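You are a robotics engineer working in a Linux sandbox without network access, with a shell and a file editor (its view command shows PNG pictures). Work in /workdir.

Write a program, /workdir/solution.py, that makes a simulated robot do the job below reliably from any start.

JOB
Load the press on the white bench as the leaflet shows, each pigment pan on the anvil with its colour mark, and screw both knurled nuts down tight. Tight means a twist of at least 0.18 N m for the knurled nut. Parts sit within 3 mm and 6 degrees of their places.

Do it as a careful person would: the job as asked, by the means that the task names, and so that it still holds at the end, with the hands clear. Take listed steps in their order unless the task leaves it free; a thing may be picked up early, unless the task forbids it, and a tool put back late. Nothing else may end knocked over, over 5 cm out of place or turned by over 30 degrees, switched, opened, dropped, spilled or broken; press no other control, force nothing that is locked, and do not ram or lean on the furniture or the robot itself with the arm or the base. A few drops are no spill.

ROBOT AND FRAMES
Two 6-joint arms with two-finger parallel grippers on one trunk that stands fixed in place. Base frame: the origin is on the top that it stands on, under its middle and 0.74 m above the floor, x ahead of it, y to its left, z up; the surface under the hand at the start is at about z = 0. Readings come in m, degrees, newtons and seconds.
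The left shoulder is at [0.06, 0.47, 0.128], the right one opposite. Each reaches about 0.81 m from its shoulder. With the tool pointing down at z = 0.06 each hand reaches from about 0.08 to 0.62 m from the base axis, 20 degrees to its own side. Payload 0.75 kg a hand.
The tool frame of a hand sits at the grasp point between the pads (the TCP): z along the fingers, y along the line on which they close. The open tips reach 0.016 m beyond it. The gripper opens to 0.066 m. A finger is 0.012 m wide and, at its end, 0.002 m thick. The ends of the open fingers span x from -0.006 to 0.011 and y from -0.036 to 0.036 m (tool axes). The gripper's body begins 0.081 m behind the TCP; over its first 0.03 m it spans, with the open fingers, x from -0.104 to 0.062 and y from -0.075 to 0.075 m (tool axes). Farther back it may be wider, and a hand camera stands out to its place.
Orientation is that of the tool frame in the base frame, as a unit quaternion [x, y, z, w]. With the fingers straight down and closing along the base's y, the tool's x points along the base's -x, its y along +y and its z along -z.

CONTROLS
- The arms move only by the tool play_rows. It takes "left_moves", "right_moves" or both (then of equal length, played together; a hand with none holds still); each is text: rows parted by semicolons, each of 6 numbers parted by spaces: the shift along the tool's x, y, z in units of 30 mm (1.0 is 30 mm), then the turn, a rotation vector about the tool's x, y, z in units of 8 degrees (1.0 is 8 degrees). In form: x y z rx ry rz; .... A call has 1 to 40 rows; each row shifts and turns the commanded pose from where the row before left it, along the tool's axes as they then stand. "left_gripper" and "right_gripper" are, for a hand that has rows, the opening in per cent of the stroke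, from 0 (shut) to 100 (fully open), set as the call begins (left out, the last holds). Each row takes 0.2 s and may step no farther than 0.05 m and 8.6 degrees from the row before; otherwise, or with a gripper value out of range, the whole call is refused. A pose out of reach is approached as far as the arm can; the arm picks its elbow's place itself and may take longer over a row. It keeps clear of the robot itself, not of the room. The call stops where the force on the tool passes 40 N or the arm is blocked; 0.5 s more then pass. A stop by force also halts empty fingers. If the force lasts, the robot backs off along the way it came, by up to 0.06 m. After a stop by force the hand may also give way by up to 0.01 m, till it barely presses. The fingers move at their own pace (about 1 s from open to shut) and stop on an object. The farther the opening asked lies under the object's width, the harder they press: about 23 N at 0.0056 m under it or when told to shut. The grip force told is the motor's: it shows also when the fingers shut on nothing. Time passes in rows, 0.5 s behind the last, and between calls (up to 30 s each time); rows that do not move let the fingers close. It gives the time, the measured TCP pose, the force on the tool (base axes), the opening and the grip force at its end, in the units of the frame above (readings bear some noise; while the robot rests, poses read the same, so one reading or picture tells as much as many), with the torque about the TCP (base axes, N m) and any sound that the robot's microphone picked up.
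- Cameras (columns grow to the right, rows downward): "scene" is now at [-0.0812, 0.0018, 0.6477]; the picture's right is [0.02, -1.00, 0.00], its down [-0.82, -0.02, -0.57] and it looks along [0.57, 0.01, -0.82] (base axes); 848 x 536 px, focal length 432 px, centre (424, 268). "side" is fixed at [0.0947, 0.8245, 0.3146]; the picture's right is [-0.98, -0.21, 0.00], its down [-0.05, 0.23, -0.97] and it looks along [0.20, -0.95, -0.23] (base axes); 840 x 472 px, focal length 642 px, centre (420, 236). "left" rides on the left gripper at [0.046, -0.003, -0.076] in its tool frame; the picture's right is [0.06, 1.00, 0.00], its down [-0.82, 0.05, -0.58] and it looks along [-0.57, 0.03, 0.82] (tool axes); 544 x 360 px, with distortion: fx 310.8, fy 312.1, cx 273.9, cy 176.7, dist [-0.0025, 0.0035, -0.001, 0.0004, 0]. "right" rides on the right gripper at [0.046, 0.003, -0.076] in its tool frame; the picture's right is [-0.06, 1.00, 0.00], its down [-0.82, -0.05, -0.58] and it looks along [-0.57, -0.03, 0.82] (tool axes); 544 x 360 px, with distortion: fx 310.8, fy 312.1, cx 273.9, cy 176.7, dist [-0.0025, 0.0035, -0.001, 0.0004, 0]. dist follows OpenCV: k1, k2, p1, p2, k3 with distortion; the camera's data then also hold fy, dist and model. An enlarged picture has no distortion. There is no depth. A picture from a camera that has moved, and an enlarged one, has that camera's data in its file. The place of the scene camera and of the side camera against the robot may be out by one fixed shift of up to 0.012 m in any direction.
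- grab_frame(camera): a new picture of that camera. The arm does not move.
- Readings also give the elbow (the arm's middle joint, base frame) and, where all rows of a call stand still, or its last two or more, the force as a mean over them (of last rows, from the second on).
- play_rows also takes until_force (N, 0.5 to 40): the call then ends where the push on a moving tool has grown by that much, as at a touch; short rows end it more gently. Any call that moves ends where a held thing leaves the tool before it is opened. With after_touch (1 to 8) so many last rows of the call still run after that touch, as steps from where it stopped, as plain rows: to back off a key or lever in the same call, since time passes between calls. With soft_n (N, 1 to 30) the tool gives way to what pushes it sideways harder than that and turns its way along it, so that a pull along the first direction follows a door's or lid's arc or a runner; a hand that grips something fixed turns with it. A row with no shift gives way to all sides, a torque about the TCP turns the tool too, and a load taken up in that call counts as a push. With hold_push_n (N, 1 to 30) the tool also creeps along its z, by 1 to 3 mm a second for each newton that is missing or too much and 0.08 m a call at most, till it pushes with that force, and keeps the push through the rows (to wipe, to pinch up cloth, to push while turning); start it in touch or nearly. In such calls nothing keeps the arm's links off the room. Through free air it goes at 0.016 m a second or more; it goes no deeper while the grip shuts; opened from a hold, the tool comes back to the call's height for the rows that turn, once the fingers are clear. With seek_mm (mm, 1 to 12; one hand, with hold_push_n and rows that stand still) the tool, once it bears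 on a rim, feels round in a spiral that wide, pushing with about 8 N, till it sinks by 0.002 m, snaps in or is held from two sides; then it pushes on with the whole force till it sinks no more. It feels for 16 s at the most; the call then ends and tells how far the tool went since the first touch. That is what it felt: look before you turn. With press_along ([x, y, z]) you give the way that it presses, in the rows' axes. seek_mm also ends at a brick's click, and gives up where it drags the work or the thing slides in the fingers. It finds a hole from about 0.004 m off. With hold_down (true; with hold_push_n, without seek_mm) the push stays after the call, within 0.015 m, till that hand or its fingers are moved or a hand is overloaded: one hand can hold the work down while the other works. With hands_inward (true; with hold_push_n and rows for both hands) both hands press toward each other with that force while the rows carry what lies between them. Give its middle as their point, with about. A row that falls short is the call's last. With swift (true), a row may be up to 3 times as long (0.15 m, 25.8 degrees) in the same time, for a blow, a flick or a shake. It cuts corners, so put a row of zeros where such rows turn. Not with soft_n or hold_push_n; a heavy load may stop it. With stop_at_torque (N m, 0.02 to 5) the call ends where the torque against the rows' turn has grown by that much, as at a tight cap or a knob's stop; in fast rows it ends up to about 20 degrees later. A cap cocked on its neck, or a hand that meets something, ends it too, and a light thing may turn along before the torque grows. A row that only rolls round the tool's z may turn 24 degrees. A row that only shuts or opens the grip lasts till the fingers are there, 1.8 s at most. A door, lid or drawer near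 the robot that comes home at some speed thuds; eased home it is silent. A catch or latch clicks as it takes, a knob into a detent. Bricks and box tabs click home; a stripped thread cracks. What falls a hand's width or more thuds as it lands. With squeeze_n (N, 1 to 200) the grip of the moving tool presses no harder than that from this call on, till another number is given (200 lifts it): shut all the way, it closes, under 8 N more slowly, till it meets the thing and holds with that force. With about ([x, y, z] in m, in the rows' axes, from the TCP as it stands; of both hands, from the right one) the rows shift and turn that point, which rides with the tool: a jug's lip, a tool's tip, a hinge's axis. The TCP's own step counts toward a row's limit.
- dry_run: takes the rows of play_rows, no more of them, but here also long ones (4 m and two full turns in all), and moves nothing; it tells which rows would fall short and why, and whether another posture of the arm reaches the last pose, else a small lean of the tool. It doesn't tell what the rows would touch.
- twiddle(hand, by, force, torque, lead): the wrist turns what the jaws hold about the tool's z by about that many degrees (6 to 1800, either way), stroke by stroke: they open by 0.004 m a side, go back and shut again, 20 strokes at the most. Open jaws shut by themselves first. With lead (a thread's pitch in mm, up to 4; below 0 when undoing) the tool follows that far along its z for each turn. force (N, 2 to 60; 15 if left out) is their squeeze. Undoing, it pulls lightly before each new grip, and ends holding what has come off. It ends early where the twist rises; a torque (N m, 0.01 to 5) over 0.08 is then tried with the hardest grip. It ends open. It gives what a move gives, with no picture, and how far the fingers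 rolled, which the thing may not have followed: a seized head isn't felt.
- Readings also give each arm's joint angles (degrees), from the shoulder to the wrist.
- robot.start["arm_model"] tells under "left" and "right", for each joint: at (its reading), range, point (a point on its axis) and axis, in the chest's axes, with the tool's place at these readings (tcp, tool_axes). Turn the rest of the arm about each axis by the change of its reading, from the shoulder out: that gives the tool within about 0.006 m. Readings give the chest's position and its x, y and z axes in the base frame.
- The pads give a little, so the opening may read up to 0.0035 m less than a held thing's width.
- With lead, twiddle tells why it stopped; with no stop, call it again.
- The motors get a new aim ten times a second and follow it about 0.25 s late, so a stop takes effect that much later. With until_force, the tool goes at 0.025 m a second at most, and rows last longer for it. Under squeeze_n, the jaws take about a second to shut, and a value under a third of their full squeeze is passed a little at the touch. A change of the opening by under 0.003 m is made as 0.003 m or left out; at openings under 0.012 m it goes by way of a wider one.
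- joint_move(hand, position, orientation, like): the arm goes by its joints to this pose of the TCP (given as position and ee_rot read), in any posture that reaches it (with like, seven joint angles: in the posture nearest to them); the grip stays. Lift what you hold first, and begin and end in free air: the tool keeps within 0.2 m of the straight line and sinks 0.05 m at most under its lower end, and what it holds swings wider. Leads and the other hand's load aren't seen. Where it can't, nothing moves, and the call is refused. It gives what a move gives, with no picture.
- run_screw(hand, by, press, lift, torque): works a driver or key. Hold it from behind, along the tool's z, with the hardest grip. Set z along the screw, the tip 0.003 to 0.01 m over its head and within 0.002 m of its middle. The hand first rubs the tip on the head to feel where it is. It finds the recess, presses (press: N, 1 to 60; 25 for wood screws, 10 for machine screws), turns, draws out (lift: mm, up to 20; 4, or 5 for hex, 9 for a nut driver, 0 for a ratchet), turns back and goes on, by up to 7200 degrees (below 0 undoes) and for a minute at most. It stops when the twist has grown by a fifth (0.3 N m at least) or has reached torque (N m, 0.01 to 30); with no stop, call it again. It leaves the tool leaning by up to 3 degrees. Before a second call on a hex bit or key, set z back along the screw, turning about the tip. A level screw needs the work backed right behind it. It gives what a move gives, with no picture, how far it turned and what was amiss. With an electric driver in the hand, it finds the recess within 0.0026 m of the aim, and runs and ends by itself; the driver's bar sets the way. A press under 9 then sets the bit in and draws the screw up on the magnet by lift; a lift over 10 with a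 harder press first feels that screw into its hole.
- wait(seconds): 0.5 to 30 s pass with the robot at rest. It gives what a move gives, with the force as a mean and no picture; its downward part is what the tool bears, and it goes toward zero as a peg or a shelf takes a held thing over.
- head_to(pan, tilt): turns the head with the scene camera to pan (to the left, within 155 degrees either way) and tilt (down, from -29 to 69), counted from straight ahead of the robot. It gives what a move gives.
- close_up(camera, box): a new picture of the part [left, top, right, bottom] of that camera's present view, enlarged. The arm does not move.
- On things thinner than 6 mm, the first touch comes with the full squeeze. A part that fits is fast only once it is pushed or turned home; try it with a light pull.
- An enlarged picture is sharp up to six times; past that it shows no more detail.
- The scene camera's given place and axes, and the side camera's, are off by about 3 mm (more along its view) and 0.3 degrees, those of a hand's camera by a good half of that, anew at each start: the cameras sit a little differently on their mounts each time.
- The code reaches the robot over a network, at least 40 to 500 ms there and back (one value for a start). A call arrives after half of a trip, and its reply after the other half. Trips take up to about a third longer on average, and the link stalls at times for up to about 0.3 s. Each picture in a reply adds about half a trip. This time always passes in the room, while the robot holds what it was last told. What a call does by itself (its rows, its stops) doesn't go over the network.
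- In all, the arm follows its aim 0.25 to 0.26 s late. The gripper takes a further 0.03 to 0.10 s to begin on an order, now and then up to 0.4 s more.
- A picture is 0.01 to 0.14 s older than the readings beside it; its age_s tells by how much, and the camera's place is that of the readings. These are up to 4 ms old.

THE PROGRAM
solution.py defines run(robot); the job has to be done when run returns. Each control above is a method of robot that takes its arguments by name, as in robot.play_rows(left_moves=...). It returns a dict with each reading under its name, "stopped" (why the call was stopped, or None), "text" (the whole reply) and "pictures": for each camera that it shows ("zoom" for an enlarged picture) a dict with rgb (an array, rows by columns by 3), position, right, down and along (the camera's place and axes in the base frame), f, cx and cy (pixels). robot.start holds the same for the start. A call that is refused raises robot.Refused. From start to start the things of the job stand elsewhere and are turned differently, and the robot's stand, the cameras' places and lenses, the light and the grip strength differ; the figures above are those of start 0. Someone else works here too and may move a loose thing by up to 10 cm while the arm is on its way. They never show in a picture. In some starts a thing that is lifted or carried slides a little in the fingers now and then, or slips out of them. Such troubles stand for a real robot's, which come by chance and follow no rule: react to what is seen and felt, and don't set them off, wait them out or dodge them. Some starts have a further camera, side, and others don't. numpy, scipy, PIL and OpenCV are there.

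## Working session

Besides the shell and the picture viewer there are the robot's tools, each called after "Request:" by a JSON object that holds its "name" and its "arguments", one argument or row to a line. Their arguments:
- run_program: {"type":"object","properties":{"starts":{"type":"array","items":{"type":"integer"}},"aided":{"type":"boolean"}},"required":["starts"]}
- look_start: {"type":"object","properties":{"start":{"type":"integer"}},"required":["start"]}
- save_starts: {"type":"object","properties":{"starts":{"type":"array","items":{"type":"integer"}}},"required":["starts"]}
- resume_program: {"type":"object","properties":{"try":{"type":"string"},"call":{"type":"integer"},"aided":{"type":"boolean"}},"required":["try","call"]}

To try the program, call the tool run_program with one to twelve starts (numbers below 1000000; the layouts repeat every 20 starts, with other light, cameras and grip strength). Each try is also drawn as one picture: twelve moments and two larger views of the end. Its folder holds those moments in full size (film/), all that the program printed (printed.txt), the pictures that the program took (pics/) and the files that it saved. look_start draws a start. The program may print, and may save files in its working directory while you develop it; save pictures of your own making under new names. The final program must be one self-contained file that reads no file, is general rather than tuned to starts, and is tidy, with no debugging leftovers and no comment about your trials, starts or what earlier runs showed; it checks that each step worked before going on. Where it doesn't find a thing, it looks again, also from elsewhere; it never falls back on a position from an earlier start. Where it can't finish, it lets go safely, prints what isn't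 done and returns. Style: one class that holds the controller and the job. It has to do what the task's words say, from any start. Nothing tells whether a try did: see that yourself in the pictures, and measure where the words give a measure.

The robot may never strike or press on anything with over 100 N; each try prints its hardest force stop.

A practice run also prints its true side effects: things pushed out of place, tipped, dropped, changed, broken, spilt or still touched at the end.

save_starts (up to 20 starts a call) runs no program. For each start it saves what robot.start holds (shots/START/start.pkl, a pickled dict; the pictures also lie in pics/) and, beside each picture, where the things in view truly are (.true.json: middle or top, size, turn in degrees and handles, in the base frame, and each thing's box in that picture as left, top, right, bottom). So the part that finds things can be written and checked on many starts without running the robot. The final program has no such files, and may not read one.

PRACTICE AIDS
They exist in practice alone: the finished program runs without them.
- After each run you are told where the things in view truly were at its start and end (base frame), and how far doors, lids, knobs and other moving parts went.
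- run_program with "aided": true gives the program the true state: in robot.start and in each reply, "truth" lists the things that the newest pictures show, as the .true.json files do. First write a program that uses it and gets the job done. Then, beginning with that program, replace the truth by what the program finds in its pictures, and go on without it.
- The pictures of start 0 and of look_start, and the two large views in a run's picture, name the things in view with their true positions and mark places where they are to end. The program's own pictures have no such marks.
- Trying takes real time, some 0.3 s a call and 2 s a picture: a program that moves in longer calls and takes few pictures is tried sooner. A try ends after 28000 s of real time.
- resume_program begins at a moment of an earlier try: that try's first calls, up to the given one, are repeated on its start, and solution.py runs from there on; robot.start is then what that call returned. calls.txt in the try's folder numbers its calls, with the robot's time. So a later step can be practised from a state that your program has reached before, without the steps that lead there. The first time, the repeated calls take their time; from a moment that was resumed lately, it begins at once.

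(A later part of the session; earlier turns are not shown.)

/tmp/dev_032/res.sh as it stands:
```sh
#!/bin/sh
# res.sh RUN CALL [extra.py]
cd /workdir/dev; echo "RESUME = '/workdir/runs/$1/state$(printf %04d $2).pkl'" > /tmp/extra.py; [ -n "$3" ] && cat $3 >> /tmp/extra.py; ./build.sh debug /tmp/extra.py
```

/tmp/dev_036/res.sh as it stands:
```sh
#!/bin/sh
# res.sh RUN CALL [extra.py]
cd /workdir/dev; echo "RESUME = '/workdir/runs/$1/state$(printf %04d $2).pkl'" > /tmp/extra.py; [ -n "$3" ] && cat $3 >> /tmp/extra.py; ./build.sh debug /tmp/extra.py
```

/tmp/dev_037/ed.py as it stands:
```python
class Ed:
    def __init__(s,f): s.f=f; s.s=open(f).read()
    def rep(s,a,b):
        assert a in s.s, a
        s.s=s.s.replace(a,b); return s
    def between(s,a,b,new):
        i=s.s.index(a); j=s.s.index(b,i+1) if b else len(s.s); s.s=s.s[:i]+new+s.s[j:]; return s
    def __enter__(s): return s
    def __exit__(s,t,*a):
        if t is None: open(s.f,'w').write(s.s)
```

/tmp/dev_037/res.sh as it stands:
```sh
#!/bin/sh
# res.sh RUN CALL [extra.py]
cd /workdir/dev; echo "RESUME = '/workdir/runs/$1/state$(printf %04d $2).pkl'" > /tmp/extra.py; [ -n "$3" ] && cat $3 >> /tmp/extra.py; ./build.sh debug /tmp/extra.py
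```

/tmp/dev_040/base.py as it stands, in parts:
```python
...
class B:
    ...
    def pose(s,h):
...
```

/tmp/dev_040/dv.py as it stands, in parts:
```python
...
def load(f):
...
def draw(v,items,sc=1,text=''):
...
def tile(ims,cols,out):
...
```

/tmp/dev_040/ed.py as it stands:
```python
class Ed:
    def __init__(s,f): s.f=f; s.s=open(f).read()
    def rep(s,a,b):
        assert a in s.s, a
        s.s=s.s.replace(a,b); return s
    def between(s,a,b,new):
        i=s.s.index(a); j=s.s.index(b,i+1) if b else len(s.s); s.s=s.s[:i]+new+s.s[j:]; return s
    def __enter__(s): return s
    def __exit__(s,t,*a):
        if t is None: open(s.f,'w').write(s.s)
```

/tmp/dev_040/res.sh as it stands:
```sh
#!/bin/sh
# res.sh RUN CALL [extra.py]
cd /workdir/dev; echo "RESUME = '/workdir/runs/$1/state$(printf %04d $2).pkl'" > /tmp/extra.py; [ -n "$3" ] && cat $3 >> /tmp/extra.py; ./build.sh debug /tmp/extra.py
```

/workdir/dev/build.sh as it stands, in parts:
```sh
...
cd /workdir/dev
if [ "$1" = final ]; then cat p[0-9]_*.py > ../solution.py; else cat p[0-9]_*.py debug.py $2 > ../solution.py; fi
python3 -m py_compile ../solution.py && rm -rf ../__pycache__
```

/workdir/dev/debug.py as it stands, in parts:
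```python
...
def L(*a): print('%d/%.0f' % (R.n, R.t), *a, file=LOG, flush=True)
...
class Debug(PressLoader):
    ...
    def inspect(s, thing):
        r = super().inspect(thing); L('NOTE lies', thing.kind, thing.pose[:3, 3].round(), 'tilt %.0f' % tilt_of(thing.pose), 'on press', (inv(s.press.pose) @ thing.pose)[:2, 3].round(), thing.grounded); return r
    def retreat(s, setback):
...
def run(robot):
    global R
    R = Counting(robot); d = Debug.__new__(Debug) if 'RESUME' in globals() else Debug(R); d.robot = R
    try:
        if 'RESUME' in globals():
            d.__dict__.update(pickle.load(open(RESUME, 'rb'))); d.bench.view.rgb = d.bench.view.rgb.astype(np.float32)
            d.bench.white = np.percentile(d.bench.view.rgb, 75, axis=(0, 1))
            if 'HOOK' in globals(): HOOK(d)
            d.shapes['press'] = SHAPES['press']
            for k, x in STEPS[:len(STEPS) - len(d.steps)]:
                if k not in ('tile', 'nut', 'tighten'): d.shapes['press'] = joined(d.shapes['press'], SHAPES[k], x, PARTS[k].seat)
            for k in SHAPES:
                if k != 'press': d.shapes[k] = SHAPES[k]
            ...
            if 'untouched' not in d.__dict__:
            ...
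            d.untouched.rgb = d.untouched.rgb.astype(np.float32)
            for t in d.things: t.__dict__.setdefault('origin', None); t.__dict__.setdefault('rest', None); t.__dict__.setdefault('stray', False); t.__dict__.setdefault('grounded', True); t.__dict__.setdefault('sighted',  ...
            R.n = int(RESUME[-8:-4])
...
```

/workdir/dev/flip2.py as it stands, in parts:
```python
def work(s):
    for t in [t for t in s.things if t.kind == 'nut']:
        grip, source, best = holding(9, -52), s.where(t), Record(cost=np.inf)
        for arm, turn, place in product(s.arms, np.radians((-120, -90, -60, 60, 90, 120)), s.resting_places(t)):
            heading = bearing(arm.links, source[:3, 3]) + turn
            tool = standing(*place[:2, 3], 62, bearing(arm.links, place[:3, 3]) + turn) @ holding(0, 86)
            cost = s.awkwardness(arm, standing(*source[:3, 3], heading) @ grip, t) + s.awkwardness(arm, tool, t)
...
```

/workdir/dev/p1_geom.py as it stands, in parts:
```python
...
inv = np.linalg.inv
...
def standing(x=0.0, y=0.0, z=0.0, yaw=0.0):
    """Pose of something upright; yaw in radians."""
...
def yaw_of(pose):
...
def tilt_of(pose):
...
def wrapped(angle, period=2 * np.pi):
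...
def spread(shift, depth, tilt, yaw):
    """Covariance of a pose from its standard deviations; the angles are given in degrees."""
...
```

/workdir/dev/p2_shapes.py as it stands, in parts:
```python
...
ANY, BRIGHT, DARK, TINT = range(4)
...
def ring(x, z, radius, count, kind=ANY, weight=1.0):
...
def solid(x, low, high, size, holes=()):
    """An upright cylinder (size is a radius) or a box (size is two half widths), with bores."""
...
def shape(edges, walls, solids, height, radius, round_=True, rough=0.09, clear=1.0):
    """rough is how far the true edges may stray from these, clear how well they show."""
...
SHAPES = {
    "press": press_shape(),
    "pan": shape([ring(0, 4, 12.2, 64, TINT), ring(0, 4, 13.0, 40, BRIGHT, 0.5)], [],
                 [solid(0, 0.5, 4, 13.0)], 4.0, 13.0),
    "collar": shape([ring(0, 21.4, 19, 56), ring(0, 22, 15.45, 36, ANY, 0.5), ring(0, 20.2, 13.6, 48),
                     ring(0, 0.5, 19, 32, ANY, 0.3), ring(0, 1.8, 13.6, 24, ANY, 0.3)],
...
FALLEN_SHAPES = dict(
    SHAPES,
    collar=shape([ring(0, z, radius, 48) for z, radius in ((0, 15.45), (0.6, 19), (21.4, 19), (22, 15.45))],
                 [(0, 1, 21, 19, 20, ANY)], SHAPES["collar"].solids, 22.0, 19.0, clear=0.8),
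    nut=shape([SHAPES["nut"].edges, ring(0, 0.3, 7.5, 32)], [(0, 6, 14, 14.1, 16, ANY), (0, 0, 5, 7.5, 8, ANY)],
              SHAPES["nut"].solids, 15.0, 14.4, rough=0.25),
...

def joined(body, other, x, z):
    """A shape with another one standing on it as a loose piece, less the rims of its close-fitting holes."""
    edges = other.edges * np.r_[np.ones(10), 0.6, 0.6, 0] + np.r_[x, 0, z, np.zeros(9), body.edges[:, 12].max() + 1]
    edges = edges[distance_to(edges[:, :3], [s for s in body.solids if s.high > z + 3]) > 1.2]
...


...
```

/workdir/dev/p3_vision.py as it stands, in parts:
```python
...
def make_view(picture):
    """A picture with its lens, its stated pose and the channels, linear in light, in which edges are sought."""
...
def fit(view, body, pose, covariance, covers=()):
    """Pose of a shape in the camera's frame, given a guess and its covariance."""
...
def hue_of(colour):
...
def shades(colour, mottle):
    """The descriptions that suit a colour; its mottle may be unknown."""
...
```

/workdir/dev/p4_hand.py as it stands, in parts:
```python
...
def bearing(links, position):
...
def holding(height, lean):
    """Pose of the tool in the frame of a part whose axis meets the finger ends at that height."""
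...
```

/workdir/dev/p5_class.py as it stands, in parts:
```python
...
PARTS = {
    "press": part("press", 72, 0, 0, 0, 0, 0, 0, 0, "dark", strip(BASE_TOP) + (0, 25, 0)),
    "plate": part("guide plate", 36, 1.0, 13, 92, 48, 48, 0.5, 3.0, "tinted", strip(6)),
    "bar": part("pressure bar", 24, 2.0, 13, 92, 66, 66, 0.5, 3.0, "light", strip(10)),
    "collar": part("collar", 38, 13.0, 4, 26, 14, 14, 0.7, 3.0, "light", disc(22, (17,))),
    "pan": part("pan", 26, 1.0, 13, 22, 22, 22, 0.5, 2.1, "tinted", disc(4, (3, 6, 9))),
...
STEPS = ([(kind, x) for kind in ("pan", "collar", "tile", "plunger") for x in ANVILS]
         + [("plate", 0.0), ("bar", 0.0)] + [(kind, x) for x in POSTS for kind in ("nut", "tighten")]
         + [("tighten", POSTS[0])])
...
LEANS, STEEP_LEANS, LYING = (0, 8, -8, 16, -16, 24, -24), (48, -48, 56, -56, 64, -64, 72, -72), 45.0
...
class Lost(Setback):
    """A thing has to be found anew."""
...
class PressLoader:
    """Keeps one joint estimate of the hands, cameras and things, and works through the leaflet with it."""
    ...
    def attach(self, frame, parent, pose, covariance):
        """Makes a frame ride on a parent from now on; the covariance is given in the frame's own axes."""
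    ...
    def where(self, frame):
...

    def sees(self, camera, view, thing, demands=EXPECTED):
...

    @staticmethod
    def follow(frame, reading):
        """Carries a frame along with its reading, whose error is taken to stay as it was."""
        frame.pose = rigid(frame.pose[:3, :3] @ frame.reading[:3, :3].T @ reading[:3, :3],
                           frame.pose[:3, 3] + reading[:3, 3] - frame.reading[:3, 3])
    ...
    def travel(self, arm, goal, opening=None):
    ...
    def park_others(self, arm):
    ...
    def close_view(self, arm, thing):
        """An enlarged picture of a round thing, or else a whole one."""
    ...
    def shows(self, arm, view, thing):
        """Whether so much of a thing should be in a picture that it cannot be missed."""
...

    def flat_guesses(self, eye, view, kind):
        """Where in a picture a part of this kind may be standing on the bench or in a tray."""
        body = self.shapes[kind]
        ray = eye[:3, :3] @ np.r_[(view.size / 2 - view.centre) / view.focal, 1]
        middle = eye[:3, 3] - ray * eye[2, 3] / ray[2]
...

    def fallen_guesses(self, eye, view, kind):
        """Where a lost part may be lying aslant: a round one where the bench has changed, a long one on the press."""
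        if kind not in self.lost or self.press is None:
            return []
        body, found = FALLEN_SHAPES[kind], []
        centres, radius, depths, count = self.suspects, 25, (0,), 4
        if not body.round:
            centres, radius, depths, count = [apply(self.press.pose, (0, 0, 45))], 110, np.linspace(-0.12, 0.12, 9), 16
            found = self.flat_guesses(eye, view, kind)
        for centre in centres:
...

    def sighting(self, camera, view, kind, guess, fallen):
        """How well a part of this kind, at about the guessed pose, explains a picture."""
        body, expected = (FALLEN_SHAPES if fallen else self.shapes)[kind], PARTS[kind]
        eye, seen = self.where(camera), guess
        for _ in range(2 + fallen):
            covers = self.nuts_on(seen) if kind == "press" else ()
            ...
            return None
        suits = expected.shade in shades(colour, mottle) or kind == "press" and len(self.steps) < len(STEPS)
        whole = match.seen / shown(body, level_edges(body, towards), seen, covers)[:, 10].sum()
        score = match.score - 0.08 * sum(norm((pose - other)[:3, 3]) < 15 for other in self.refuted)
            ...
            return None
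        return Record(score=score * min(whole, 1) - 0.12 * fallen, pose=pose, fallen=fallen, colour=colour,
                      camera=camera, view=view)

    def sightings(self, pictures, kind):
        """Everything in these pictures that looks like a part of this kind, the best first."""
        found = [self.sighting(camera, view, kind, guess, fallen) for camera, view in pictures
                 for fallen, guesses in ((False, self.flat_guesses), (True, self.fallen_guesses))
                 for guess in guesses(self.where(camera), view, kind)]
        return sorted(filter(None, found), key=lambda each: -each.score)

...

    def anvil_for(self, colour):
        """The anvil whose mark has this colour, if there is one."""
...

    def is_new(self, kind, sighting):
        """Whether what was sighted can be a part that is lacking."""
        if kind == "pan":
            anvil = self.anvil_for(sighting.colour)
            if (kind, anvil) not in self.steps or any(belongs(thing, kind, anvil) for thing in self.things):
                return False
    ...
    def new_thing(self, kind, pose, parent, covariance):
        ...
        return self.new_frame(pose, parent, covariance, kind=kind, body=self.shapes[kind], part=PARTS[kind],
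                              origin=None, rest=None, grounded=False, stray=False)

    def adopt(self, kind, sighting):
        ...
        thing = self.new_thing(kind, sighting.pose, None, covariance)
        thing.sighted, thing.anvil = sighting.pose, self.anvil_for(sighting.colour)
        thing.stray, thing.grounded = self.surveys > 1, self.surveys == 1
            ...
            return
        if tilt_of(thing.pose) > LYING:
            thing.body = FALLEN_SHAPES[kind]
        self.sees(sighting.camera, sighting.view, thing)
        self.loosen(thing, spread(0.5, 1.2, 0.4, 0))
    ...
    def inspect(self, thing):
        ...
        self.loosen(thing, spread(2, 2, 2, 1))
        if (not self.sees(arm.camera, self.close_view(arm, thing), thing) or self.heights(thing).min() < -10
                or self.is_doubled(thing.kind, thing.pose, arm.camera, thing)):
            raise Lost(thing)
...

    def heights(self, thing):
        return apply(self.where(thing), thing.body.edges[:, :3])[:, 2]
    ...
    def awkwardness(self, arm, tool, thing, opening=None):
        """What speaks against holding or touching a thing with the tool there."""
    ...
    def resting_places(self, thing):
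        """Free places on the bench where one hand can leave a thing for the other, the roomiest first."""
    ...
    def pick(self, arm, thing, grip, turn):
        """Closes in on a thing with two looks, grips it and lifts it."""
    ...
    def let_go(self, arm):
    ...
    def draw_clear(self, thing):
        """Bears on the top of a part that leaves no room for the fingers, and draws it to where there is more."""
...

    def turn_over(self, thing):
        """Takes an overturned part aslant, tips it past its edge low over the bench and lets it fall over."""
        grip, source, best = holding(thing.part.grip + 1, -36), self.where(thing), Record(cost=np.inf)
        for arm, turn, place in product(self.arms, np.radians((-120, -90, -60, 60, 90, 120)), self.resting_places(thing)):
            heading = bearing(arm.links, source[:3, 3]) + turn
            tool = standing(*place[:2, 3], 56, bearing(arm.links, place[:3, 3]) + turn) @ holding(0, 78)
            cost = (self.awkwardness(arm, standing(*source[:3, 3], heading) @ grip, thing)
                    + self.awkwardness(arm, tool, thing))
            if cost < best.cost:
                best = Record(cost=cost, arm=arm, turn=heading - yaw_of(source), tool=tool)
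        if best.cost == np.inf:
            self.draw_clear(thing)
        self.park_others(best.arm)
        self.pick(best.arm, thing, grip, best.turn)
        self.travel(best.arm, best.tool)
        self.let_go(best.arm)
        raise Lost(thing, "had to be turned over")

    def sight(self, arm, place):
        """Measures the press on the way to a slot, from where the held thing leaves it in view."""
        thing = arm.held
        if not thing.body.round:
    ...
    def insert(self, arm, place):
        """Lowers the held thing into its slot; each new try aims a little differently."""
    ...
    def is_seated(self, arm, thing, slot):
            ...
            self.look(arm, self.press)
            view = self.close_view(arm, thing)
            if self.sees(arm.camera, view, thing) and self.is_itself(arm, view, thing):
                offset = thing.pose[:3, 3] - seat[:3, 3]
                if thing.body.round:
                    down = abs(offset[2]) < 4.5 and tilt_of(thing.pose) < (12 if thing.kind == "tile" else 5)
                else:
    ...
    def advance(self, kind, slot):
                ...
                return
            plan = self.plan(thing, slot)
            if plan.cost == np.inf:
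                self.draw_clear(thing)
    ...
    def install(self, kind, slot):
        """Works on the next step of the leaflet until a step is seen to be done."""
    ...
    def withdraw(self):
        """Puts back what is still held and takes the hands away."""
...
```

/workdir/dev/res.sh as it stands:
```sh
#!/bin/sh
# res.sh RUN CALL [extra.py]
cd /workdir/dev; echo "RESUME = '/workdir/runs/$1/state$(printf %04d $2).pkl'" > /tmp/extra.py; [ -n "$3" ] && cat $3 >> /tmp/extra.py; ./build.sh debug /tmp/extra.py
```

```bash
cd /workdir/dev; cat t21.py | head -40
```

```text
from rp import *
for run,n in (('048_start41',None),('048_start45',None),('048_start51',None),('048_start47',None)):
    st=pickle.load(open(sorted(glob.glob('../runs/'+run+'/state*.pkl'))[0],'rb')); s=PressLoader.__new__(PressLoader); s.__dict__.update(st); s.bench.view.rgb=s.bench.view.rgb.astype(np.float32); s.bench.white=np.percentile(s.bench.view.rgb,75,axis=(0,1))
    for t in [t for t in s.things if t.kind in('pan','nut')][1:3]:
        grip=holding(t.part.grip+1,-36); src=t.pose; pl=s.resting_places(t)
        for arm in s.arms:
            f=lambda c:'%4.1f'%c if c<99 else ' -- '
            print(run[4:],t.kind,arm.name[0],'pick',*[f(s.awkwardness(arm,standing(*src[:3,3],bearing(arm.links,src[:3,3])+a)@grip,t)) for a in np.radians((-120,-90,-60,60,90,120))],'| drop',*[f(min(s.awkwardness(arm,standing(*p[:2,3],56,bearing(arm.links,p[:3,3])+a)@holding(0,78),t) for p in pl)) for a in np.radians((-120,-90,-60,60,90,120))])
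print(s.arms[0].links, [p[:2,3] for p in pl])
```

```bash
cd /workdir/dev; cat > t22.py <<'E'
from rp import *
st=pickle.load(open('../runs/048_start41/state0046.pkl','rb')); s=PressLoader.__new__(PressLoader); s.__dict__.update(st); s.bench.view.rgb=s.bench.view.rgb.astype(np.float32); s.bench.white=np.percentile(s.bench.view.rgb,75,axis=(0,1))
t=[t for t in s.things if t.kind=='nut'][0]; src=t.pose; pl=s.resting_places(t); arm=s.arms[1]
f=lambda c:'%4.1f'%c if c<99 else ' -- '
A=np.radians((-120,-90,-60,60,90,120))
for lean in (-36,-42,-48,36,42,48):
    print('pick',lean,*[f(s.awkwardness(arm,standing(*src[:3,3],bearing(arm.links,src[:3,3])+a)@holding(8,lean),t)) for a in A])
for lean in (66,78,90,100,-66,-78,-90):
  for h in (30,40,56,70,90,120):
    c=[min(s.awkwardness(arm,standing(*p[:2,3],h,bearing(arm.links,p[:3,3])+a)@holding(0,lean),t) for p in pl) for a in A]
    if min(c)<99: print('drop',lean,h,*map(f,c)); break
E
python3 t22.py
```

```text
pick -36  1.7  0.6  0.5  1.1  0.8  0.4
pick -42 19.3  0.6  0.8  --   1.7  0.9
pick -48  --   --   --   --   --   -- 
pick 36  1.0  1.2  0.7  2.0  1.0  1.0
pick 42  1.3  2.1  1.3 19.6  1.0  1.3
pick 48  3.5  2.5 11.4  --   1.1  2.0
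drop 66 40  --   --   --   1.2  0.6  -- 
drop 78 56  --   --   --   0.7  0.8  -- 
drop 90 70  --   --   --   1.7  0.9  -- 
drop 100 120  --   --   --   0.9  0.8  -- 
drop -66 70  3.9  0.4  --   --   --   -- 
drop -78 120  0.2  0.2  --   --   --   -- 
```

```bash
cd /workdir/dev; sed -i 's/holding(9, -52)/holding(8, -42)/; s/place\[:2, 3\], 62/place[:2, 3], 70/; s/holding(0, 86)/holding(0, 90)/' flip2.py; sh res.sh 048_start41 46 flip2.py
```

```text
(no output)
```

Request:
{"name": "resume_program", "arguments": {
  "try": "runs/048_start41",
  "call": 46
}}

```text
start 41: the program ran to its end; ended at 218 s after 35 calls; force stops 0; side effects: none; picture: runs/052_start41/film.png
truly, at the start (base frame, m): three pan press middle [0.287, -0.091, 0.046], turned -18.0 degrees; pan of loose green pigment middle [0.208, 0.081, 0.015], turned -82.0 degrees; die collar middle [0.269, 0.234, 0.015], turned -82.0 degrees; pressing tile middle [0.348, 0.244, 0.014], turned -82.0 degrees; brass plunger middle [0.208, -0.362, 0.021], turned -85.0 degrees; pan of loose purple pigment middle [0.19, 0.223, 0.015], turned -82.0 degrees; die collar middle [0.278, 0.162, 0.015], turned -82.0 degrees; pressing tile middle [0.358, 0.173, 0.014], turned -82.0 degrees; brass plunger middle [0.213, -0.421, 0.021], turned -85.0 degrees; pan of loose orange pigment middle [0.199, 0.152, 0.015], turned -82.0 degrees; die collar middle [0.288, 0.091, 0.015], turned -82.0 degrees; pressing tile middle [0.367, 0.102, 0.014], turned -82.0 degrees; brass plunger middle [0.218, -0.481, 0.021], turned -85.0 degrees; guide plate middle [0.33, -0.411, 0.022], turned -85.0 degrees; pressure bar middle [0.397, -0.405, 0.018], turned -85.0 degrees; knurled nut middle [0.262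, -0.377, 0.012], turned -85.0 degrees
truly, at the end (base frame, m): three pan press middle [0.287, -0.091, 0.046], turned -18.0 degrees; pan of loose green pigment middle [0.241, -0.076, 0.024], turned 4.0 degrees; die collar middle [0.283, 0.234, 0.015], turned -80.0 degrees; pressing tile middle [0.362, 0.247, 0.014], turned -80.0 degrees; brass plunger middle [0.208, -0.362, 0.021], turned -85.0 degrees; pan of loose purple pigment middle [0.204, 0.22, 0.015], turned -80.0 degrees; die collar middle [0.295, 0.163, 0.015], turned -80.0 degrees; pressing tile middle [0.374, 0.176, 0.014], turned -80.0 degrees; brass plunger middle [0.213, -0.421, 0.021], turned -85.0 degrees; pan of loose orange pigment middle [0.217, 0.149, 0.015], turned -80.0 degrees; die collar middle [0.308, 0.092, 0.015], turned -80.0 degrees; pressing tile middle [0.387, 0.105, 0.014], turned -80.0 degrees; brass plunger middle [0.218, -0.481, 0.021], turned -85.0 degrees; guide plate middle [0.33, -0.411, 0.022], turned -85.0 degrees; pressure bar middle [0.397, -0.405, 0.018], turned -85.0 degrees; knurled nut middle [0.166, -0.141, 0.008], turned -20.0 degrees
```

```bash
cd /workdir/dev; grep "NOTE\|SETB" ../runs/052_start41/log.txt; ls ../runs/052_start41/*.pkl; python3 - <<'E'
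import cv2, numpy as np, glob
f=sorted(glob.glob('../runs/052_start41/pics/*_zoom.png'))[-4:]; print(f)
ims=[cv2.resize(np.clip((cv2.imread(x)/255.)**.55*255,0,255).astype(np.uint8),(544,360)) for x in f]
cv2.imwrite('/tmp/m.png',np.vstack([np.hstack(ims[:2]),np.hstack(ims[2:])]))
E
```

```text
63/162 NOTE dropped at [125.4  49.9  75.6]
80/213 NOTE dropped at [124.7 -98.7  77.5]
../runs/052_start41/obs.pkl
../runs/052_start41/state0081.pkl
['../runs/052_start41/pics/066_zoom.png', '../runs/052_start41/pics/081_zoom.png', '../runs/052_start41/pics/088_zoom.png', '../runs/052_start41/pics/102_zoom.png']
```

View /tmp/m.png

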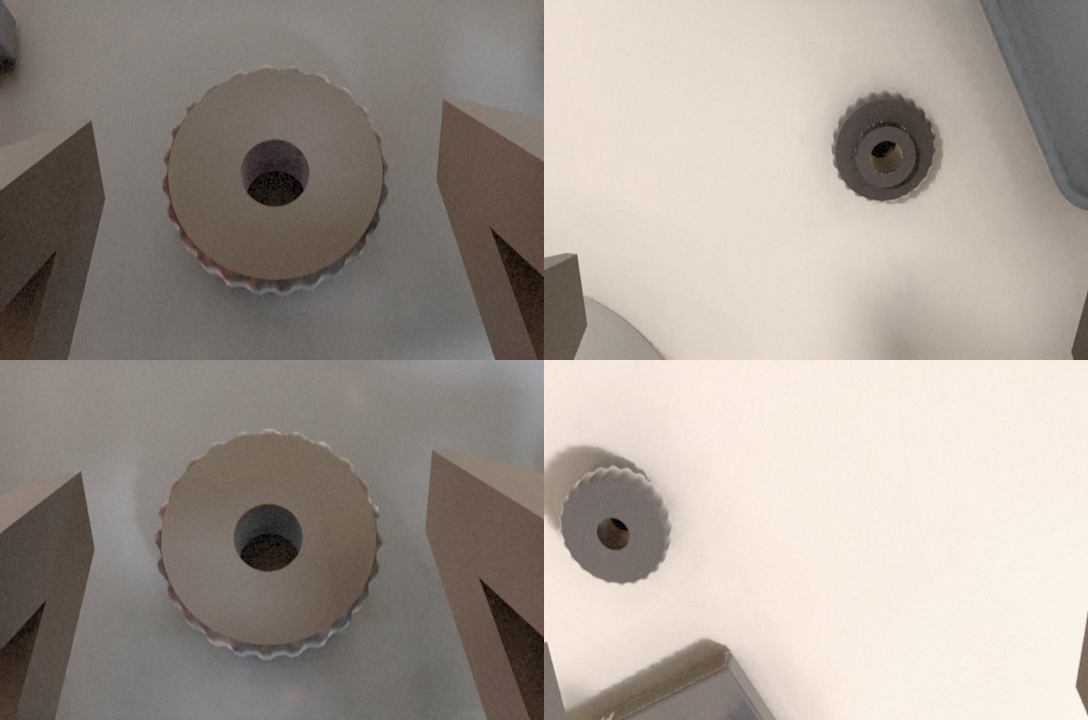

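```bash
cd /workdir/dev; sed -n '/58\//,/66\//p' ../runs/052_start41/log.txt | grep -v "  see" | cut -c1-190 | head -24; ls ../runs/052_start41/film; F=../runs/052_start41/film
```

```text
58/144       mv 4 z71.4 miss [ 5.9 -0.9  0.1  0.2 -0.1 -0.5] bias [0. 0. 0. 0. 0. 0.] F [-12.3 -14.9  10.7] w39.9 post [ 41. 110. 119.]
58/144  travel
60/155       mv 50 z241.3 miss [ 1.  -1.1  0.6 -0.5  0.3 -0.2] bias [0. 0. 0. 0. 0. 0.] F [-6.6 -1.7 -6.6] w39.9 post [104.  92.  -1.]
60/155  travel 66.0
61/162       mv 23 z148.3 miss [ 2.1 -0.7 -2.2  0.   0.4  0.1] bias [0. 0. 0. 0. 0. 0.] F [-0.1 -2.4  5.1] w66.1 post [ 79.  78. -35.]
63/162 NOTE dropped at [125.4  49.9  75.6]
63/162  travel
64/169       mv 24 z241.3 miss [-2.2 -0.9 -2.1  1.   0.5  0.1] bias [0. 0. 0. 0. 0. 0.] F [ 7.  -3.   5.3] w66.1 post [102.  93.  -1.]
64/169  pick 1.5574746791788412
64/169  travel 39.5
65/176       mv 31 z64.7 miss [-1.2 -0.1 -0.1 -0.2  0.1  0. ] bias [0. 0. 0. 0. 0. 0.] F [1.3 2.  4.3] w39.9 post [108.  85.  23.]
65/176   look nut
00_108s.png
01_116s.png
02_124s.png
03_138s.png
04_152s.png
05_162s.png
06_162s.png
07_176s.png
08_185s.png
09_200s.png
10_213s.png
11_218s.png
```

```bash
cd /workdir/dev; grep -v "  see" ../runs/052_start41/log.txt | sed -n '/^5[3-8]\//p' | cut -c1-190 | tail -8; F=../runs/052_start41/film; python3 mont.py /tmp/m.png 3 500 $F/03_138s.png $F/04_152s.png $F/05_162s.png $F/09_200s.png $F/10_213s.png $F/11_218s.png; python3 - <<'E'
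import pickle
s=pickle.load(open('../shots/1/start.pkl','rb'))
import numpy as np
m=s['arm_model']['right']; print(np.round(np.array(m['point'])*1000), m['tcp'])
E
```

```text
53/128       pl [ 268.5 -440.5   22.2] F [3.  2.8 5.7] w28.1
54/130       mv 5 z57.2 miss [ 0.3  0.4  1.6  0.3 -0.  -0.2] bias [ 0.3 -1.5  1.2 -0.5 -0.4 -0.1] F [-0.1 -1.2 -9.4] w28.1 post [128.  72.  33.]
54/130  travel
56/140       mv 44 z75.4 miss [-1.   1.   4.   1.2 -0.2 -0.2] bias [0. 0. 0. 0. 0. 0.] F [ -8.9 -15.7   6.1] w28.1 post [ 47. 107. 122.]
56/140  set_grip 39.5
57/142       pl [147.3  47.2  71.4] F [-1.9 -3.7  0.4] w39.9
58/144       mv 4 z71.4 miss [ 5.9 -0.9  0.1  0.2 -0.1 -0.5] bias [0. 0. 0. 0. 0. 0.] F [-12.3 -14.9  10.7] w39.9 post [ 41. 110. 119.]
58/144  travel
[[  60. -470.  -48.]
 [  60. -470.    0.]
 [  60. -470.    0.]
 [  92. -445.  303.]
 [ 248. -323.  334.]
 [ 326. -262.  350.]
 [ 325. -263.  245.]] [0.3239, -0.264, 0.1504]
```

View /tmp/m.png

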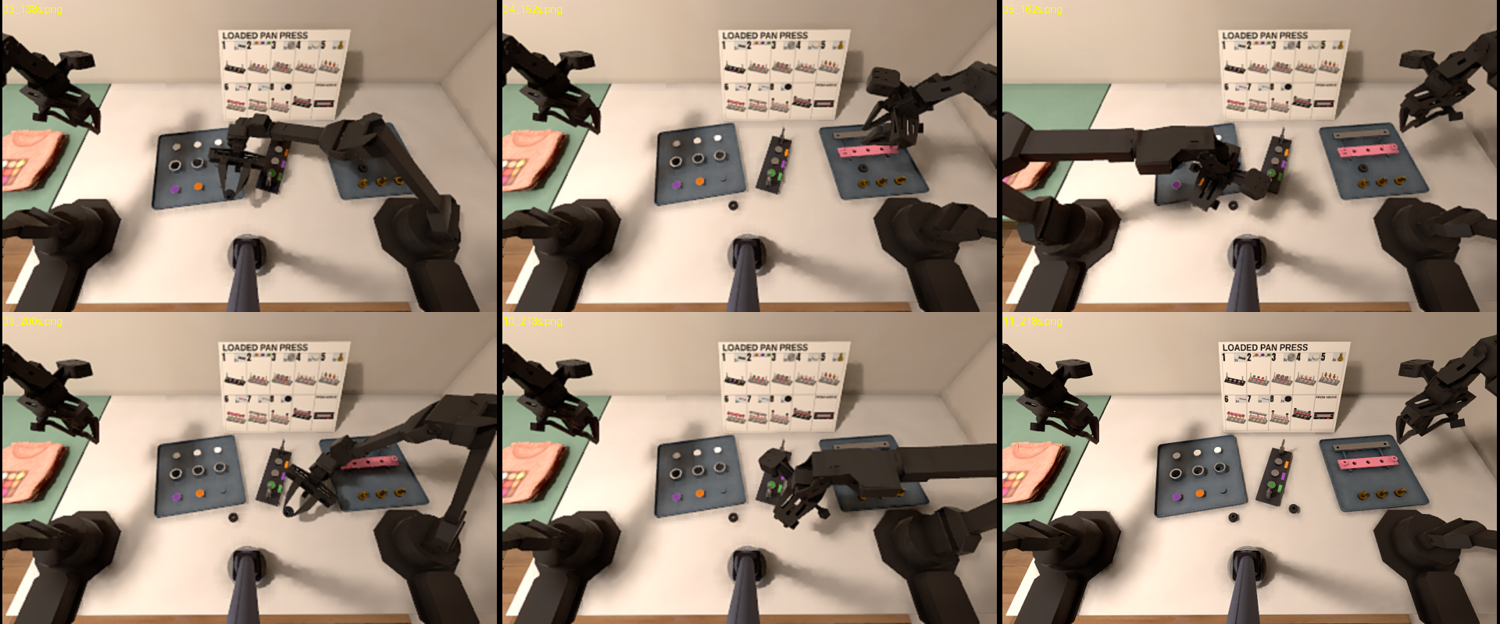

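```bash
cd /workdir/dev; python3 - <<'E'
from ed import Ed
with Ed('p2_shapes.py') as e:
    e.rep('''

def joined(body''', '''UPTURNED_SHAPES = {
    "pan": shape([ring(0, 3.8, 13, 64), ring(0, 0.2, 13, 32, ANY, 0.4)], [], SHAPES["pan"].solids, 4.0, 13.0),
    "nut": shape([ring(0, 14.8, 7.5, 48), ring(0, 15, 4.3, 32), ring(0, 9.6, 14.1, 56), ring(0, 0.8, 14.1, 32)],
                 [(0, 1, 9, 14.1, 2, ANY)], [solid(0, 0.8, 9.5, 14.1), solid(0, 9.5, 14.8, 7.5, [(0, 4.3)])],
                 15.0, 14.4, rough=0.25),
}


def joined(body''')
E
cat rp.py | head -30; cat dv.py | head -40
```

```text
# replay observations: rp.py RUN kind [from to [draw]]
from dv import *
def pictures(run):
    pics=sorted([f[:-4] for f in glob.glob(run+'/pics/*.png') if '/000_' not in f],key=lambda f:int(os.path.basename(f).split('_')[0]))
    calls=[int(l.split()[0]) for l in open(run+'/calls.txt') if 'grab_frame' in l or 'close_up' in l]
    return dict(zip(calls[::-1],pics[::-1]))
@cache
def loaded(n):
    b=SHAPES['press']
    for k,x in STEPS[:n]:
        if k not in ('tile','nut','tighten'): b=joined(b,SHAPES[k],x,PARTS[k].seat)
    return b
def view_of(P,o):
    v=make_view(load(P[o['n']]))
    if o['tool'] is not None and o['kind']!='fingers': mask_fingers(v,o['tool'],o['opening'])
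    return v
if __name__=='__main__':
    run,kind=sys.argv[1:3]; a,b=(int(sys.argv[3]),int(sys.argv[4])) if len(sys.argv)>3 else (0,9999)
    P=pictures(run); ims=[]
    for o in pickle.load(open(run+'/obs.pkl','rb')):
        if o['kind']==kind and a<=o['n']<=b and o['tool'] is not None and o['score']>0.2:
            v=view_of(P,o); cov=[(SHAPES[k],p) for k,p in o['covers']]
            body=loaded(o['loaded']) if kind=='press' else SHAPES[kind]; f=fit(v,body,o['guess'],o['cov'],cov)
            print(o['n'],'z' if v.focal[0]>450 else 'w','held' if o['held'] else '','%.2f->%.2f/%d/%.0f'%(o['score'],f.score,f.seen,f.surprise),dg(step_of(inv(o['guess'])@f.pose)).round(1),'old',dg(step_of(inv(o['guess'])@o['pose'])).round(1))
            ims.append(draw(v,[(body,f.pose,cov)],1.1,str(o['n'])))
    if len(sys.argv)>5: tile(ims[-6:],3,'/tmp/m.png')
import os,json,pickle,glob,sys,time
D=os.path.dirname(os.path.abspath(__file__))
exec(''.join(open(f).read() for f in sorted(glob.glob(D+'/p[0-9]_*.py'))))
from PIL import Image
np.set_printoptions(precision=2, suppress=True, linewidth=200)
def load(f):
    d=json.load(open(f+'.json')); d['rgb']=np.array(Image.open(f+'.png').convert('RGB')); return d
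def draw(v,items,sc=1,text=''):
    im=v.rgb.astype(np.uint8).copy(); edge=v.free-cv2.erode(v.free,np.ones((3,3))); im[edge>0]=(255,0,0)
    im=cv2.resize(im,None,fx=sc,fy=sc,interpolation=cv2.INTER_CUBIC if sc>1 else cv2.INTER_AREA)
    for k,(body,pose,covers) in enumerate(items):
        for u in (traced(v,body,pose,covers).pixels+.5)*sc-.5: cv2.circle(im,(int(u[0]*16),int(u[1]*16)),12,[(0,255,255),(255,255,0),(0,255,0)][k%3],-1,cv2.LINE_AA,4)
    cv2.putText(im,text,(3,14),0,0.45,(255,255,0),1)
    return im
def tile(ims,cols,out):
    H=max(i.shape[0] for i in ims);W=max(i.shape[1] for i in ims); m=np.zeros((H*((len(ims)+cols-1)//cols),W*cols,3),np.uint8)
    for k,i in enumerate(ims): m[H*(k//cols):H*(k//cols)+i.shape[0],W*(k%cols):W*(k%cols)+i.shape[1]]=i
    Image.fromarray(m).save(out)
def dg(s): return np.r_[s[:3],np.degrees(s[3:])]
```

```bash
cd /workdir/dev; cat > t23.py <<'E'
from dv import *
ims=[]
for f,px in (('052_start41/pics/081_zoom',(342,150)),('052_start41/pics/102_zoom',(72,165)),('050_start41/pics/105_zoom',(209,218))):
    v=make_view(load('../runs/'+f)); ray=v.pose[:3,:3]@np.r_[(np.array(px)*v.size/(544,360)-v.centre)/v.focal,1]; p=v.pose[:3,3]+ray*(12-v.pose[2,3])/ray[2]
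    for dz in (0,-5,5):
        g=inv(v.pose)@standing(p[0],p[1],dz); out=[]
        for b in (SHAPES['nut'],UPTURNED_SHAPES['nut']):
            m=fit(v,b,g,spread(3,6,2,1)); out.append('%.2f/%d/%.0f z%.1f t%.0f'%(m.score,m.seen,m.surprise,(v.pose@m.pose)[2,3],tilt_of(v.pose@m.pose)))
            if dz==0: ims.append(draw(v,[(b,m.pose,())],.9))
        print(f,dz,out)
tile(ims,2,'/tmp/m.png')
E
python3 t23.py
```

```text
052_start41/pics/081_zoom 0 ['0.55/95/34 z-12.3 t11', '0.59/156/11 z9.0 t6']
052_start41/pics/081_zoom -5 ['0.56/95/32 z-12.5 t11', '0.55/155/8 z4.7 t4']
052_start41/pics/081_zoom 5 ['0.56/95/38 z-12.1 t11', '0.61/155/15 z14.7 t7']
052_start41/pics/102_zoom 0 ['0.70/96/1 z1.8 t1', '0.50/155/20 z11.3 t8']
052_start41/pics/102_zoom -5 ['0.70/96/2 z1.7 t1', '0.50/155/24 z11.1 t8']
052_start41/pics/102_zoom 5 ['0.70/96/1 z1.9 t1', '0.50/155/18 z11.4 t8']
050_start41/pics/105_zoom 0 ['0.64/95/1 z-0.7 t2', '0.50/155/16 z9.0 t7']
050_start41/pics/105_zoom -5 ['0.64/95/2 z-0.9 t2', '0.50/154/19 z8.8 t7']
050_start41/pics/105_zoom 5 ['0.64/95/2 z-0.5 t2', '0.50/154/15 z9.2 t7']
```

```bash
cd /workdir/dev; python3 - <<'E'
from dv import *
v=make_view(load('../runs/052_start41/pics/081_zoom')); print(v.size,v.focal,v.pose[:3,3]); px=(342,150)
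ray=v.pose[:3,:3]@np.r_[(np.array(px)*v.size/(544,360)-v.centre)/v.focal,1]; p=v.pose[:3,3]+ray*(12-v.pose[2,3])/ray[2]; print(p,ray)
g=inv(v.pose)@standing(p[0],p[1],0); b=UPTURNED_SHAPES['nut']; ims=[]
v2=Record(**{**v.__dict__,'rgb':(v.rgb/255)**.55*255})
c=(np.array(px)*v.size/(544,360)*4).astype(int)
for cov in (None,spread(3,.3,.3,1),spread(3,6,2,1)):
    m=cov is not None and fit(v,b,g,cov); im=draw(v2,[(b,m.pose,())] if m else [],4); ims.append(im[c[1]-260:c[1]+260,c[0]-260:c[0]+260]); print(m and m.score)
tile(ims,3,'/tmp/m.png')
E
```

```text
[544 358] [772.4 772.4] [146.4 109.5 226.7]
[142.    50.62  12.  ] [-0.02 -0.28 -1.03]
False
0.49501022160083513
0.5874096278295579
```

View /tmp/m.png

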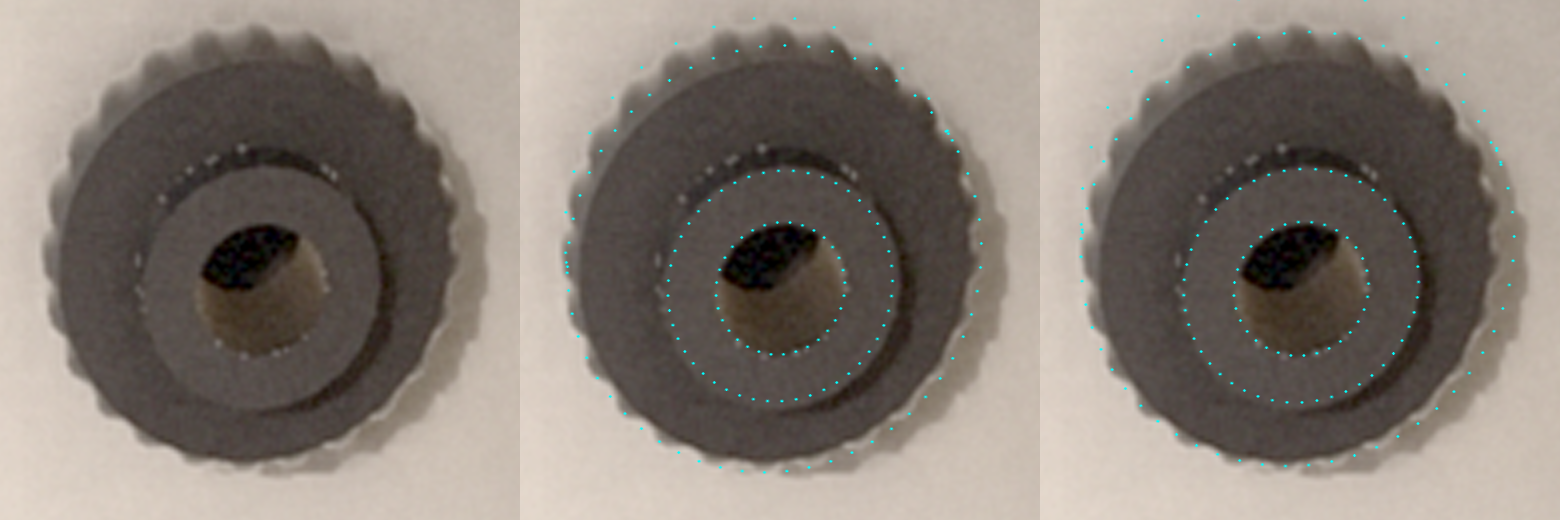

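```bash
cd /workdir/dev; python3 - <<'E'
from ed import Ed
with Ed('p2_shapes.py') as e:
    e.between('''    "nut": shape([ring(0, 14.8, 7.5, 48)''', '''}


def joined''', '''    "nut": shape([ring(0, 15, 8, 40), ring(0, 15, 4.3, 32), ring(0, 9, 13.55, 56, ANY, (1, 0.4)), ring(0, 1, 14, 40)],
                 [], [solid(0, 1, 8.8, 14), solid(0, 8.8, 15, 8, [(0, 4.3)])], 15.0, 14.4, rough=0.25),
''')
E
sed -n '/^UPTURNED/,/^def joined/p' p2_shapes.py; python3 t23.py
```

```text
UPTURNED_SHAPES = {
    "pan": shape([ring(0, 3.8, 13, 64), ring(0, 0.2, 13, 32, ANY, 0.4)], [], SHAPES["pan"].solids, 4.0, 13.0),
    "nut": shape([ring(0, 15, 8, 40), ring(0, 15, 4.3, 32), ring(0, 9, 13.55, 56, ANY, (1, 0.4)), ring(0, 1, 14, 40)],
                 [], [solid(0, 1, 8.8, 14), solid(0, 8.8, 15, 8, [(0, 4.3)])], 15.0, 14.4, rough=0.25),
}


def joined(body, other, x, z):
052_start41/pics/081_zoom 0 ['0.55/95/34 z-12.3 t11', '0.66/132/1 z0.6 t2']
052_start41/pics/081_zoom -5 ['0.56/95/32 z-12.5 t11', '0.66/132/2 z0.4 t2']
052_start41/pics/081_zoom 5 ['0.56/95/38 z-12.1 t11', '0.66/132/1 z0.8 t2']
052_start41/pics/102_zoom 0 ['0.70/96/1 z1.8 t1', '0.50/132/40 z17.9 t11']
052_start41/pics/102_zoom -5 ['0.70/96/2 z1.7 t1', '0.50/132/46 z17.7 t11']
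052_start41/pics/102_zoom 5 ['0.70/96/1 z1.9 t1', '0.51/133/36 z18.2 t11']
050_start41/pics/105_zoom 0 ['0.64/95/1 z-0.7 t2', '0.48/133/38 z14.9 t11']
050_start41/pics/105_zoom -5 ['0.64/95/2 z-0.9 t2', '0.48/133/42 z14.6 t11']
050_start41/pics/105_zoom 5 ['0.64/95/2 z-0.5 t2', '0.48/133/34 z15.1 t11']
```

```bash
cd /workdir/dev; python3 - <<'E'
from ed import Ed
with Ed('p5_class.py') as e:
    e.rep('''    def flat_guesses(self, eye, view, kind):
        """Where in a picture a part of this kind may be standing on the bench or in a tray."""
        body = self.shapes[kind]
''', '''    @staticmethod
    def flat_guesses(eye, view, kind, body):
        """Where in a picture a part of this kind may be standing on the bench or in a tray."""
''')
    e.rep('''    def fallen_guesses(self, eye, view, kind):''', '''    def fallen_guesses(self, eye, view, kind, body):''')
    e.rep('''        if kind not in self.lost or self.press is None:
            return []
        body, found = FALLEN_SHAPES[kind], []
        centres, radius, depths, count = self.suspects, 25, (0,), 4
''', '''        found, centres, radius, depths, count = [], self.suspects, 25, (0,), 4
''')
    e.rep("found = self.flat_guesses(eye, view, kind)", "found = self.flat_guesses(eye, view, kind, body)")
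    e.rep('''    def sighting(self, camera, view, kind, guess, fallen):
        """How well a part of this kind, at about the guessed pose, explains a picture."""
        body, expected = (FALLEN_SHAPES if fallen else self.shapes)[kind], PARTS[kind]
        eye, seen = self.where(camera), guess
''', '''    def sighting(self, camera, view, kind, shapes, guess):
        """How well a part of this kind, at about the guessed pose, explains a picture."""
        body, expected, eye, seen = shapes[kind], PARTS[kind], self.where(camera), guess
        fallen, upturned = shapes is FALLEN_SHAPES, shapes is UPTURNED_SHAPES
''')
    e.rep('''        suits = expected.shade in shades(colour, mottle) or kind == "press" and len(self.steps) < len(STEPS)
''', '''        shade = "light" if upturned else expected.shade
        suits = shade in shades(colour, mottle) or kind == "press" and len(self.steps) < len(STEPS)
''')
    e.rep('''        return Record(score=score * min(whole, 1) - 0.12 * fallen, pose=pose, fallen=fallen, colour=colour,
                      camera=camera, view=view)
''', '''        return Record(score=score * min(whole, 1) - 0.12 * fallen - 0.3 * upturned, pose=pose, fallen=fallen,
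                      upturned=upturned, colour=colour, camera=camera, view=view)
''')
    e.between('''        found = [self.sighting(camera, view, kind, guess, fallen)''', '''        return sorted(filter(None, found)''', '''        ways = [(self.shapes, self.flat_guesses)]
        if kind in self.lost and self.press:
            ways += [(FALLEN_SHAPES, self.fallen_guesses)] + [(UPTURNED_SHAPES, self.flat_guesses)] * (kind == "pan")
        found = [self.sighting(camera, view, kind, shapes, guess) for camera, view in pictures
                 for shapes, guesses in ways for guess in guesses(self.where(camera), view, kind, shapes[kind])]
''')
    e.between('''    def anvil_for(self, colour):''', '''    def is_new(''', '''    def anvil_for(self, sighting):
        """The anvil whose mark has the colour that was sighted; an upturned pan is taken for the one wanted next."""
        if sighting.upturned:
            return self.steps[0][1]
        return next((x for x, hue in self.marks.items() if abs(wrapped(hue_of(sighting.colour) - hue)) < 0.65), None)

''')
    e.rep("anvil = self.anvil_for(sighting.colour)\n            if", "anvil = self.anvil_for(sighting)\n            if")
    e.rep("origin=None, rest=None, grounded=False, stray=False)", "origin=None, rest=None, grounded=False, stray=False, upturned=False)")
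    e.rep("thing.sighted, thing.anvil = sighting.pose, self.anvil_for(sighting.colour)", "thing.sighted, thing.anvil, thing.upturned = sighting.pose, self.anvil_for(sighting), sighting.upturned")
    e.rep('''        if tilt_of(thing.pose) > LYING:
            thing.body = FALLEN_SHAPES[kind]
''', '''        if thing.upturned or tilt_of(thing.pose) > LYING:
            thing.body = (UPTURNED_SHAPES if thing.upturned else FALLEN_SHAPES)[kind]
''')
    e.rep('''        if (not self.sees(arm.camera, self.close_view(arm, thing), thing) or self.heights(thing).min() < -10
''', '''        view = self.close_view(arm, thing)
        if thing.kind == "nut" and tilt_of(thing.pose) <= LYING:
            self.look_for_hub(arm, view, thing)
        if (not self.sees(arm.camera, view, thing) or self.heights(thing).min() < -10
''')
    e.rep('''    def heights(self, thing):''', '''    def look_for_hub(self, arm, view, nut):
        """A nut has much the same outline either way up; it is upturned if its hub shows."""
        eye = self.where(arm.camera)
        guess = inv(eye) @ standing(*nut.pose[:2, 3], max(nut.pose[2, 3], 0))
        upright, upturned = (fit(view, body, guess, spread(4, 6, 2, 1)) for body in (nut.body, UPTURNED_SHAPES["nut"]))
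        if upturned.score > max(upright.score, 0.55):
            nut.body, nut.upturned = UPTURNED_SHAPES["nut"], True
            self.attach(nut, None, eye @ upturned.pose, spread(2, 3, 2, 1))

    def heights(self, thing):''')
    e.between('''    def turn_over(self, thing):''', '''    def sight(self''', '''    def turn_over(self, thing):
        """Takes an upturned part aslant, tips it past its edge low over the bench and lets it fall over."""
        grip, source, best = holding(2.5, -38), self.where(thing), Record(cost=np.inf)
        turns = np.radians((-120, -90, -60, 60, 90, 120))
        for place, arm, first, last in product(self.resting_places(thing), self.arms, turns, turns):
            heading = bearing(arm.links, source[:3, 3]) + first
            tool = standing(*place[:2, 3], 62, bearing(arm.links, place[:3, 3]) + last) @ holding(0, 76)
            cost = self.awkwardness(arm, tool, thing) + abs(last - first) / 3
            if cost < best.cost:
                cost += self.awkwardness(arm, standing(*source[:3, 3], heading) @ grip, thing)
            if cost < best.cost:
                best, thing.rest = Record(cost=cost, arm=arm, turn=heading - yaw_of(source), tool=tool), place
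        if best.cost == np.inf:
            self.draw_clear(thing)
        self.park_others(best.arm)
        self.pick(best.arm, thing, grip, best.turn)
        self.travel(best.arm, best.tool)
        self.let_go(best.arm)
        raise Lost(thing, "had to be turned over")

''')
    e.rep('''            plan = self.plan(thing, slot)
            if plan.cost == np.inf:''', '''            if thing.upturned:
                self.turn_over(thing)
            plan = self.plan(thing, slot)
            if plan.cost == np.inf:''')
with Ed('debug.py') as e:
    e.rep("t.__dict__.setdefault('origin', None);", "t.__dict__.setdefault('upturned', False); t.__dict__.setdefault('origin', None);")
    e.rep("thing.grounded); return r", "thing.grounded, 'UPTURNED' * thing.upturned); return r")
E
awk 'length>120{print FILENAME": "FNR}' p[0-9]*.py; sed -n '/def fallen_guesses/,/return found/p' p5_class.py; tail -3 ../runs/050_start41/calls.txt | cut -c1-100
```

```text
    def fallen_guesses(self, eye, view, kind, body):
        """Where a lost part may be lying aslant: a round one where the bench has changed, a long one on the press."""
        found, centres, radius, depths, count = [], self.suspects, 25, (0,), 4
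        if not body.round:
            centres, radius, depths, count = [apply(self.press.pose, (0, 0, 45))], 110, np.linspace(-0.12, 0.12, 9), 16
            found = self.flat_guesses(eye, view, kind, body)
        for centre in centres:
            if (np.abs(project(view, apply(inv(eye), centre)) / view.size - 0.5) < 0.45).all():
                poses = [inv(eye) @ shifted(attitude, centre + depth * (eye[:3, 3] - centre))
                         for attitude in attitudes(body, yaw_of(self.lost[kind])) for depth in depths]
                found += [pose for _, pose in rummage(view, body, poses, radius, 2)[:count]]
        return found
82 220.6 s grab_frame
83 220.7 s close_up
84 227.5 s play_rows
```

```bash
cd /workdir/dev; cat > /tmp/x.py <<'E'

def work(s):
    try: s.install('pan', 48.0)
    except Setback as e: L('NOTE gave up', e)
    s.withdraw()
Debug.work = work
def HOOK(d):
    d.steps.remove(('pan', 48.0)); d.steps.insert(0, ('pan', 48.0))
E
sh res.sh 050_start41 84 /tmp/x.py
```

```text
(no output)
```

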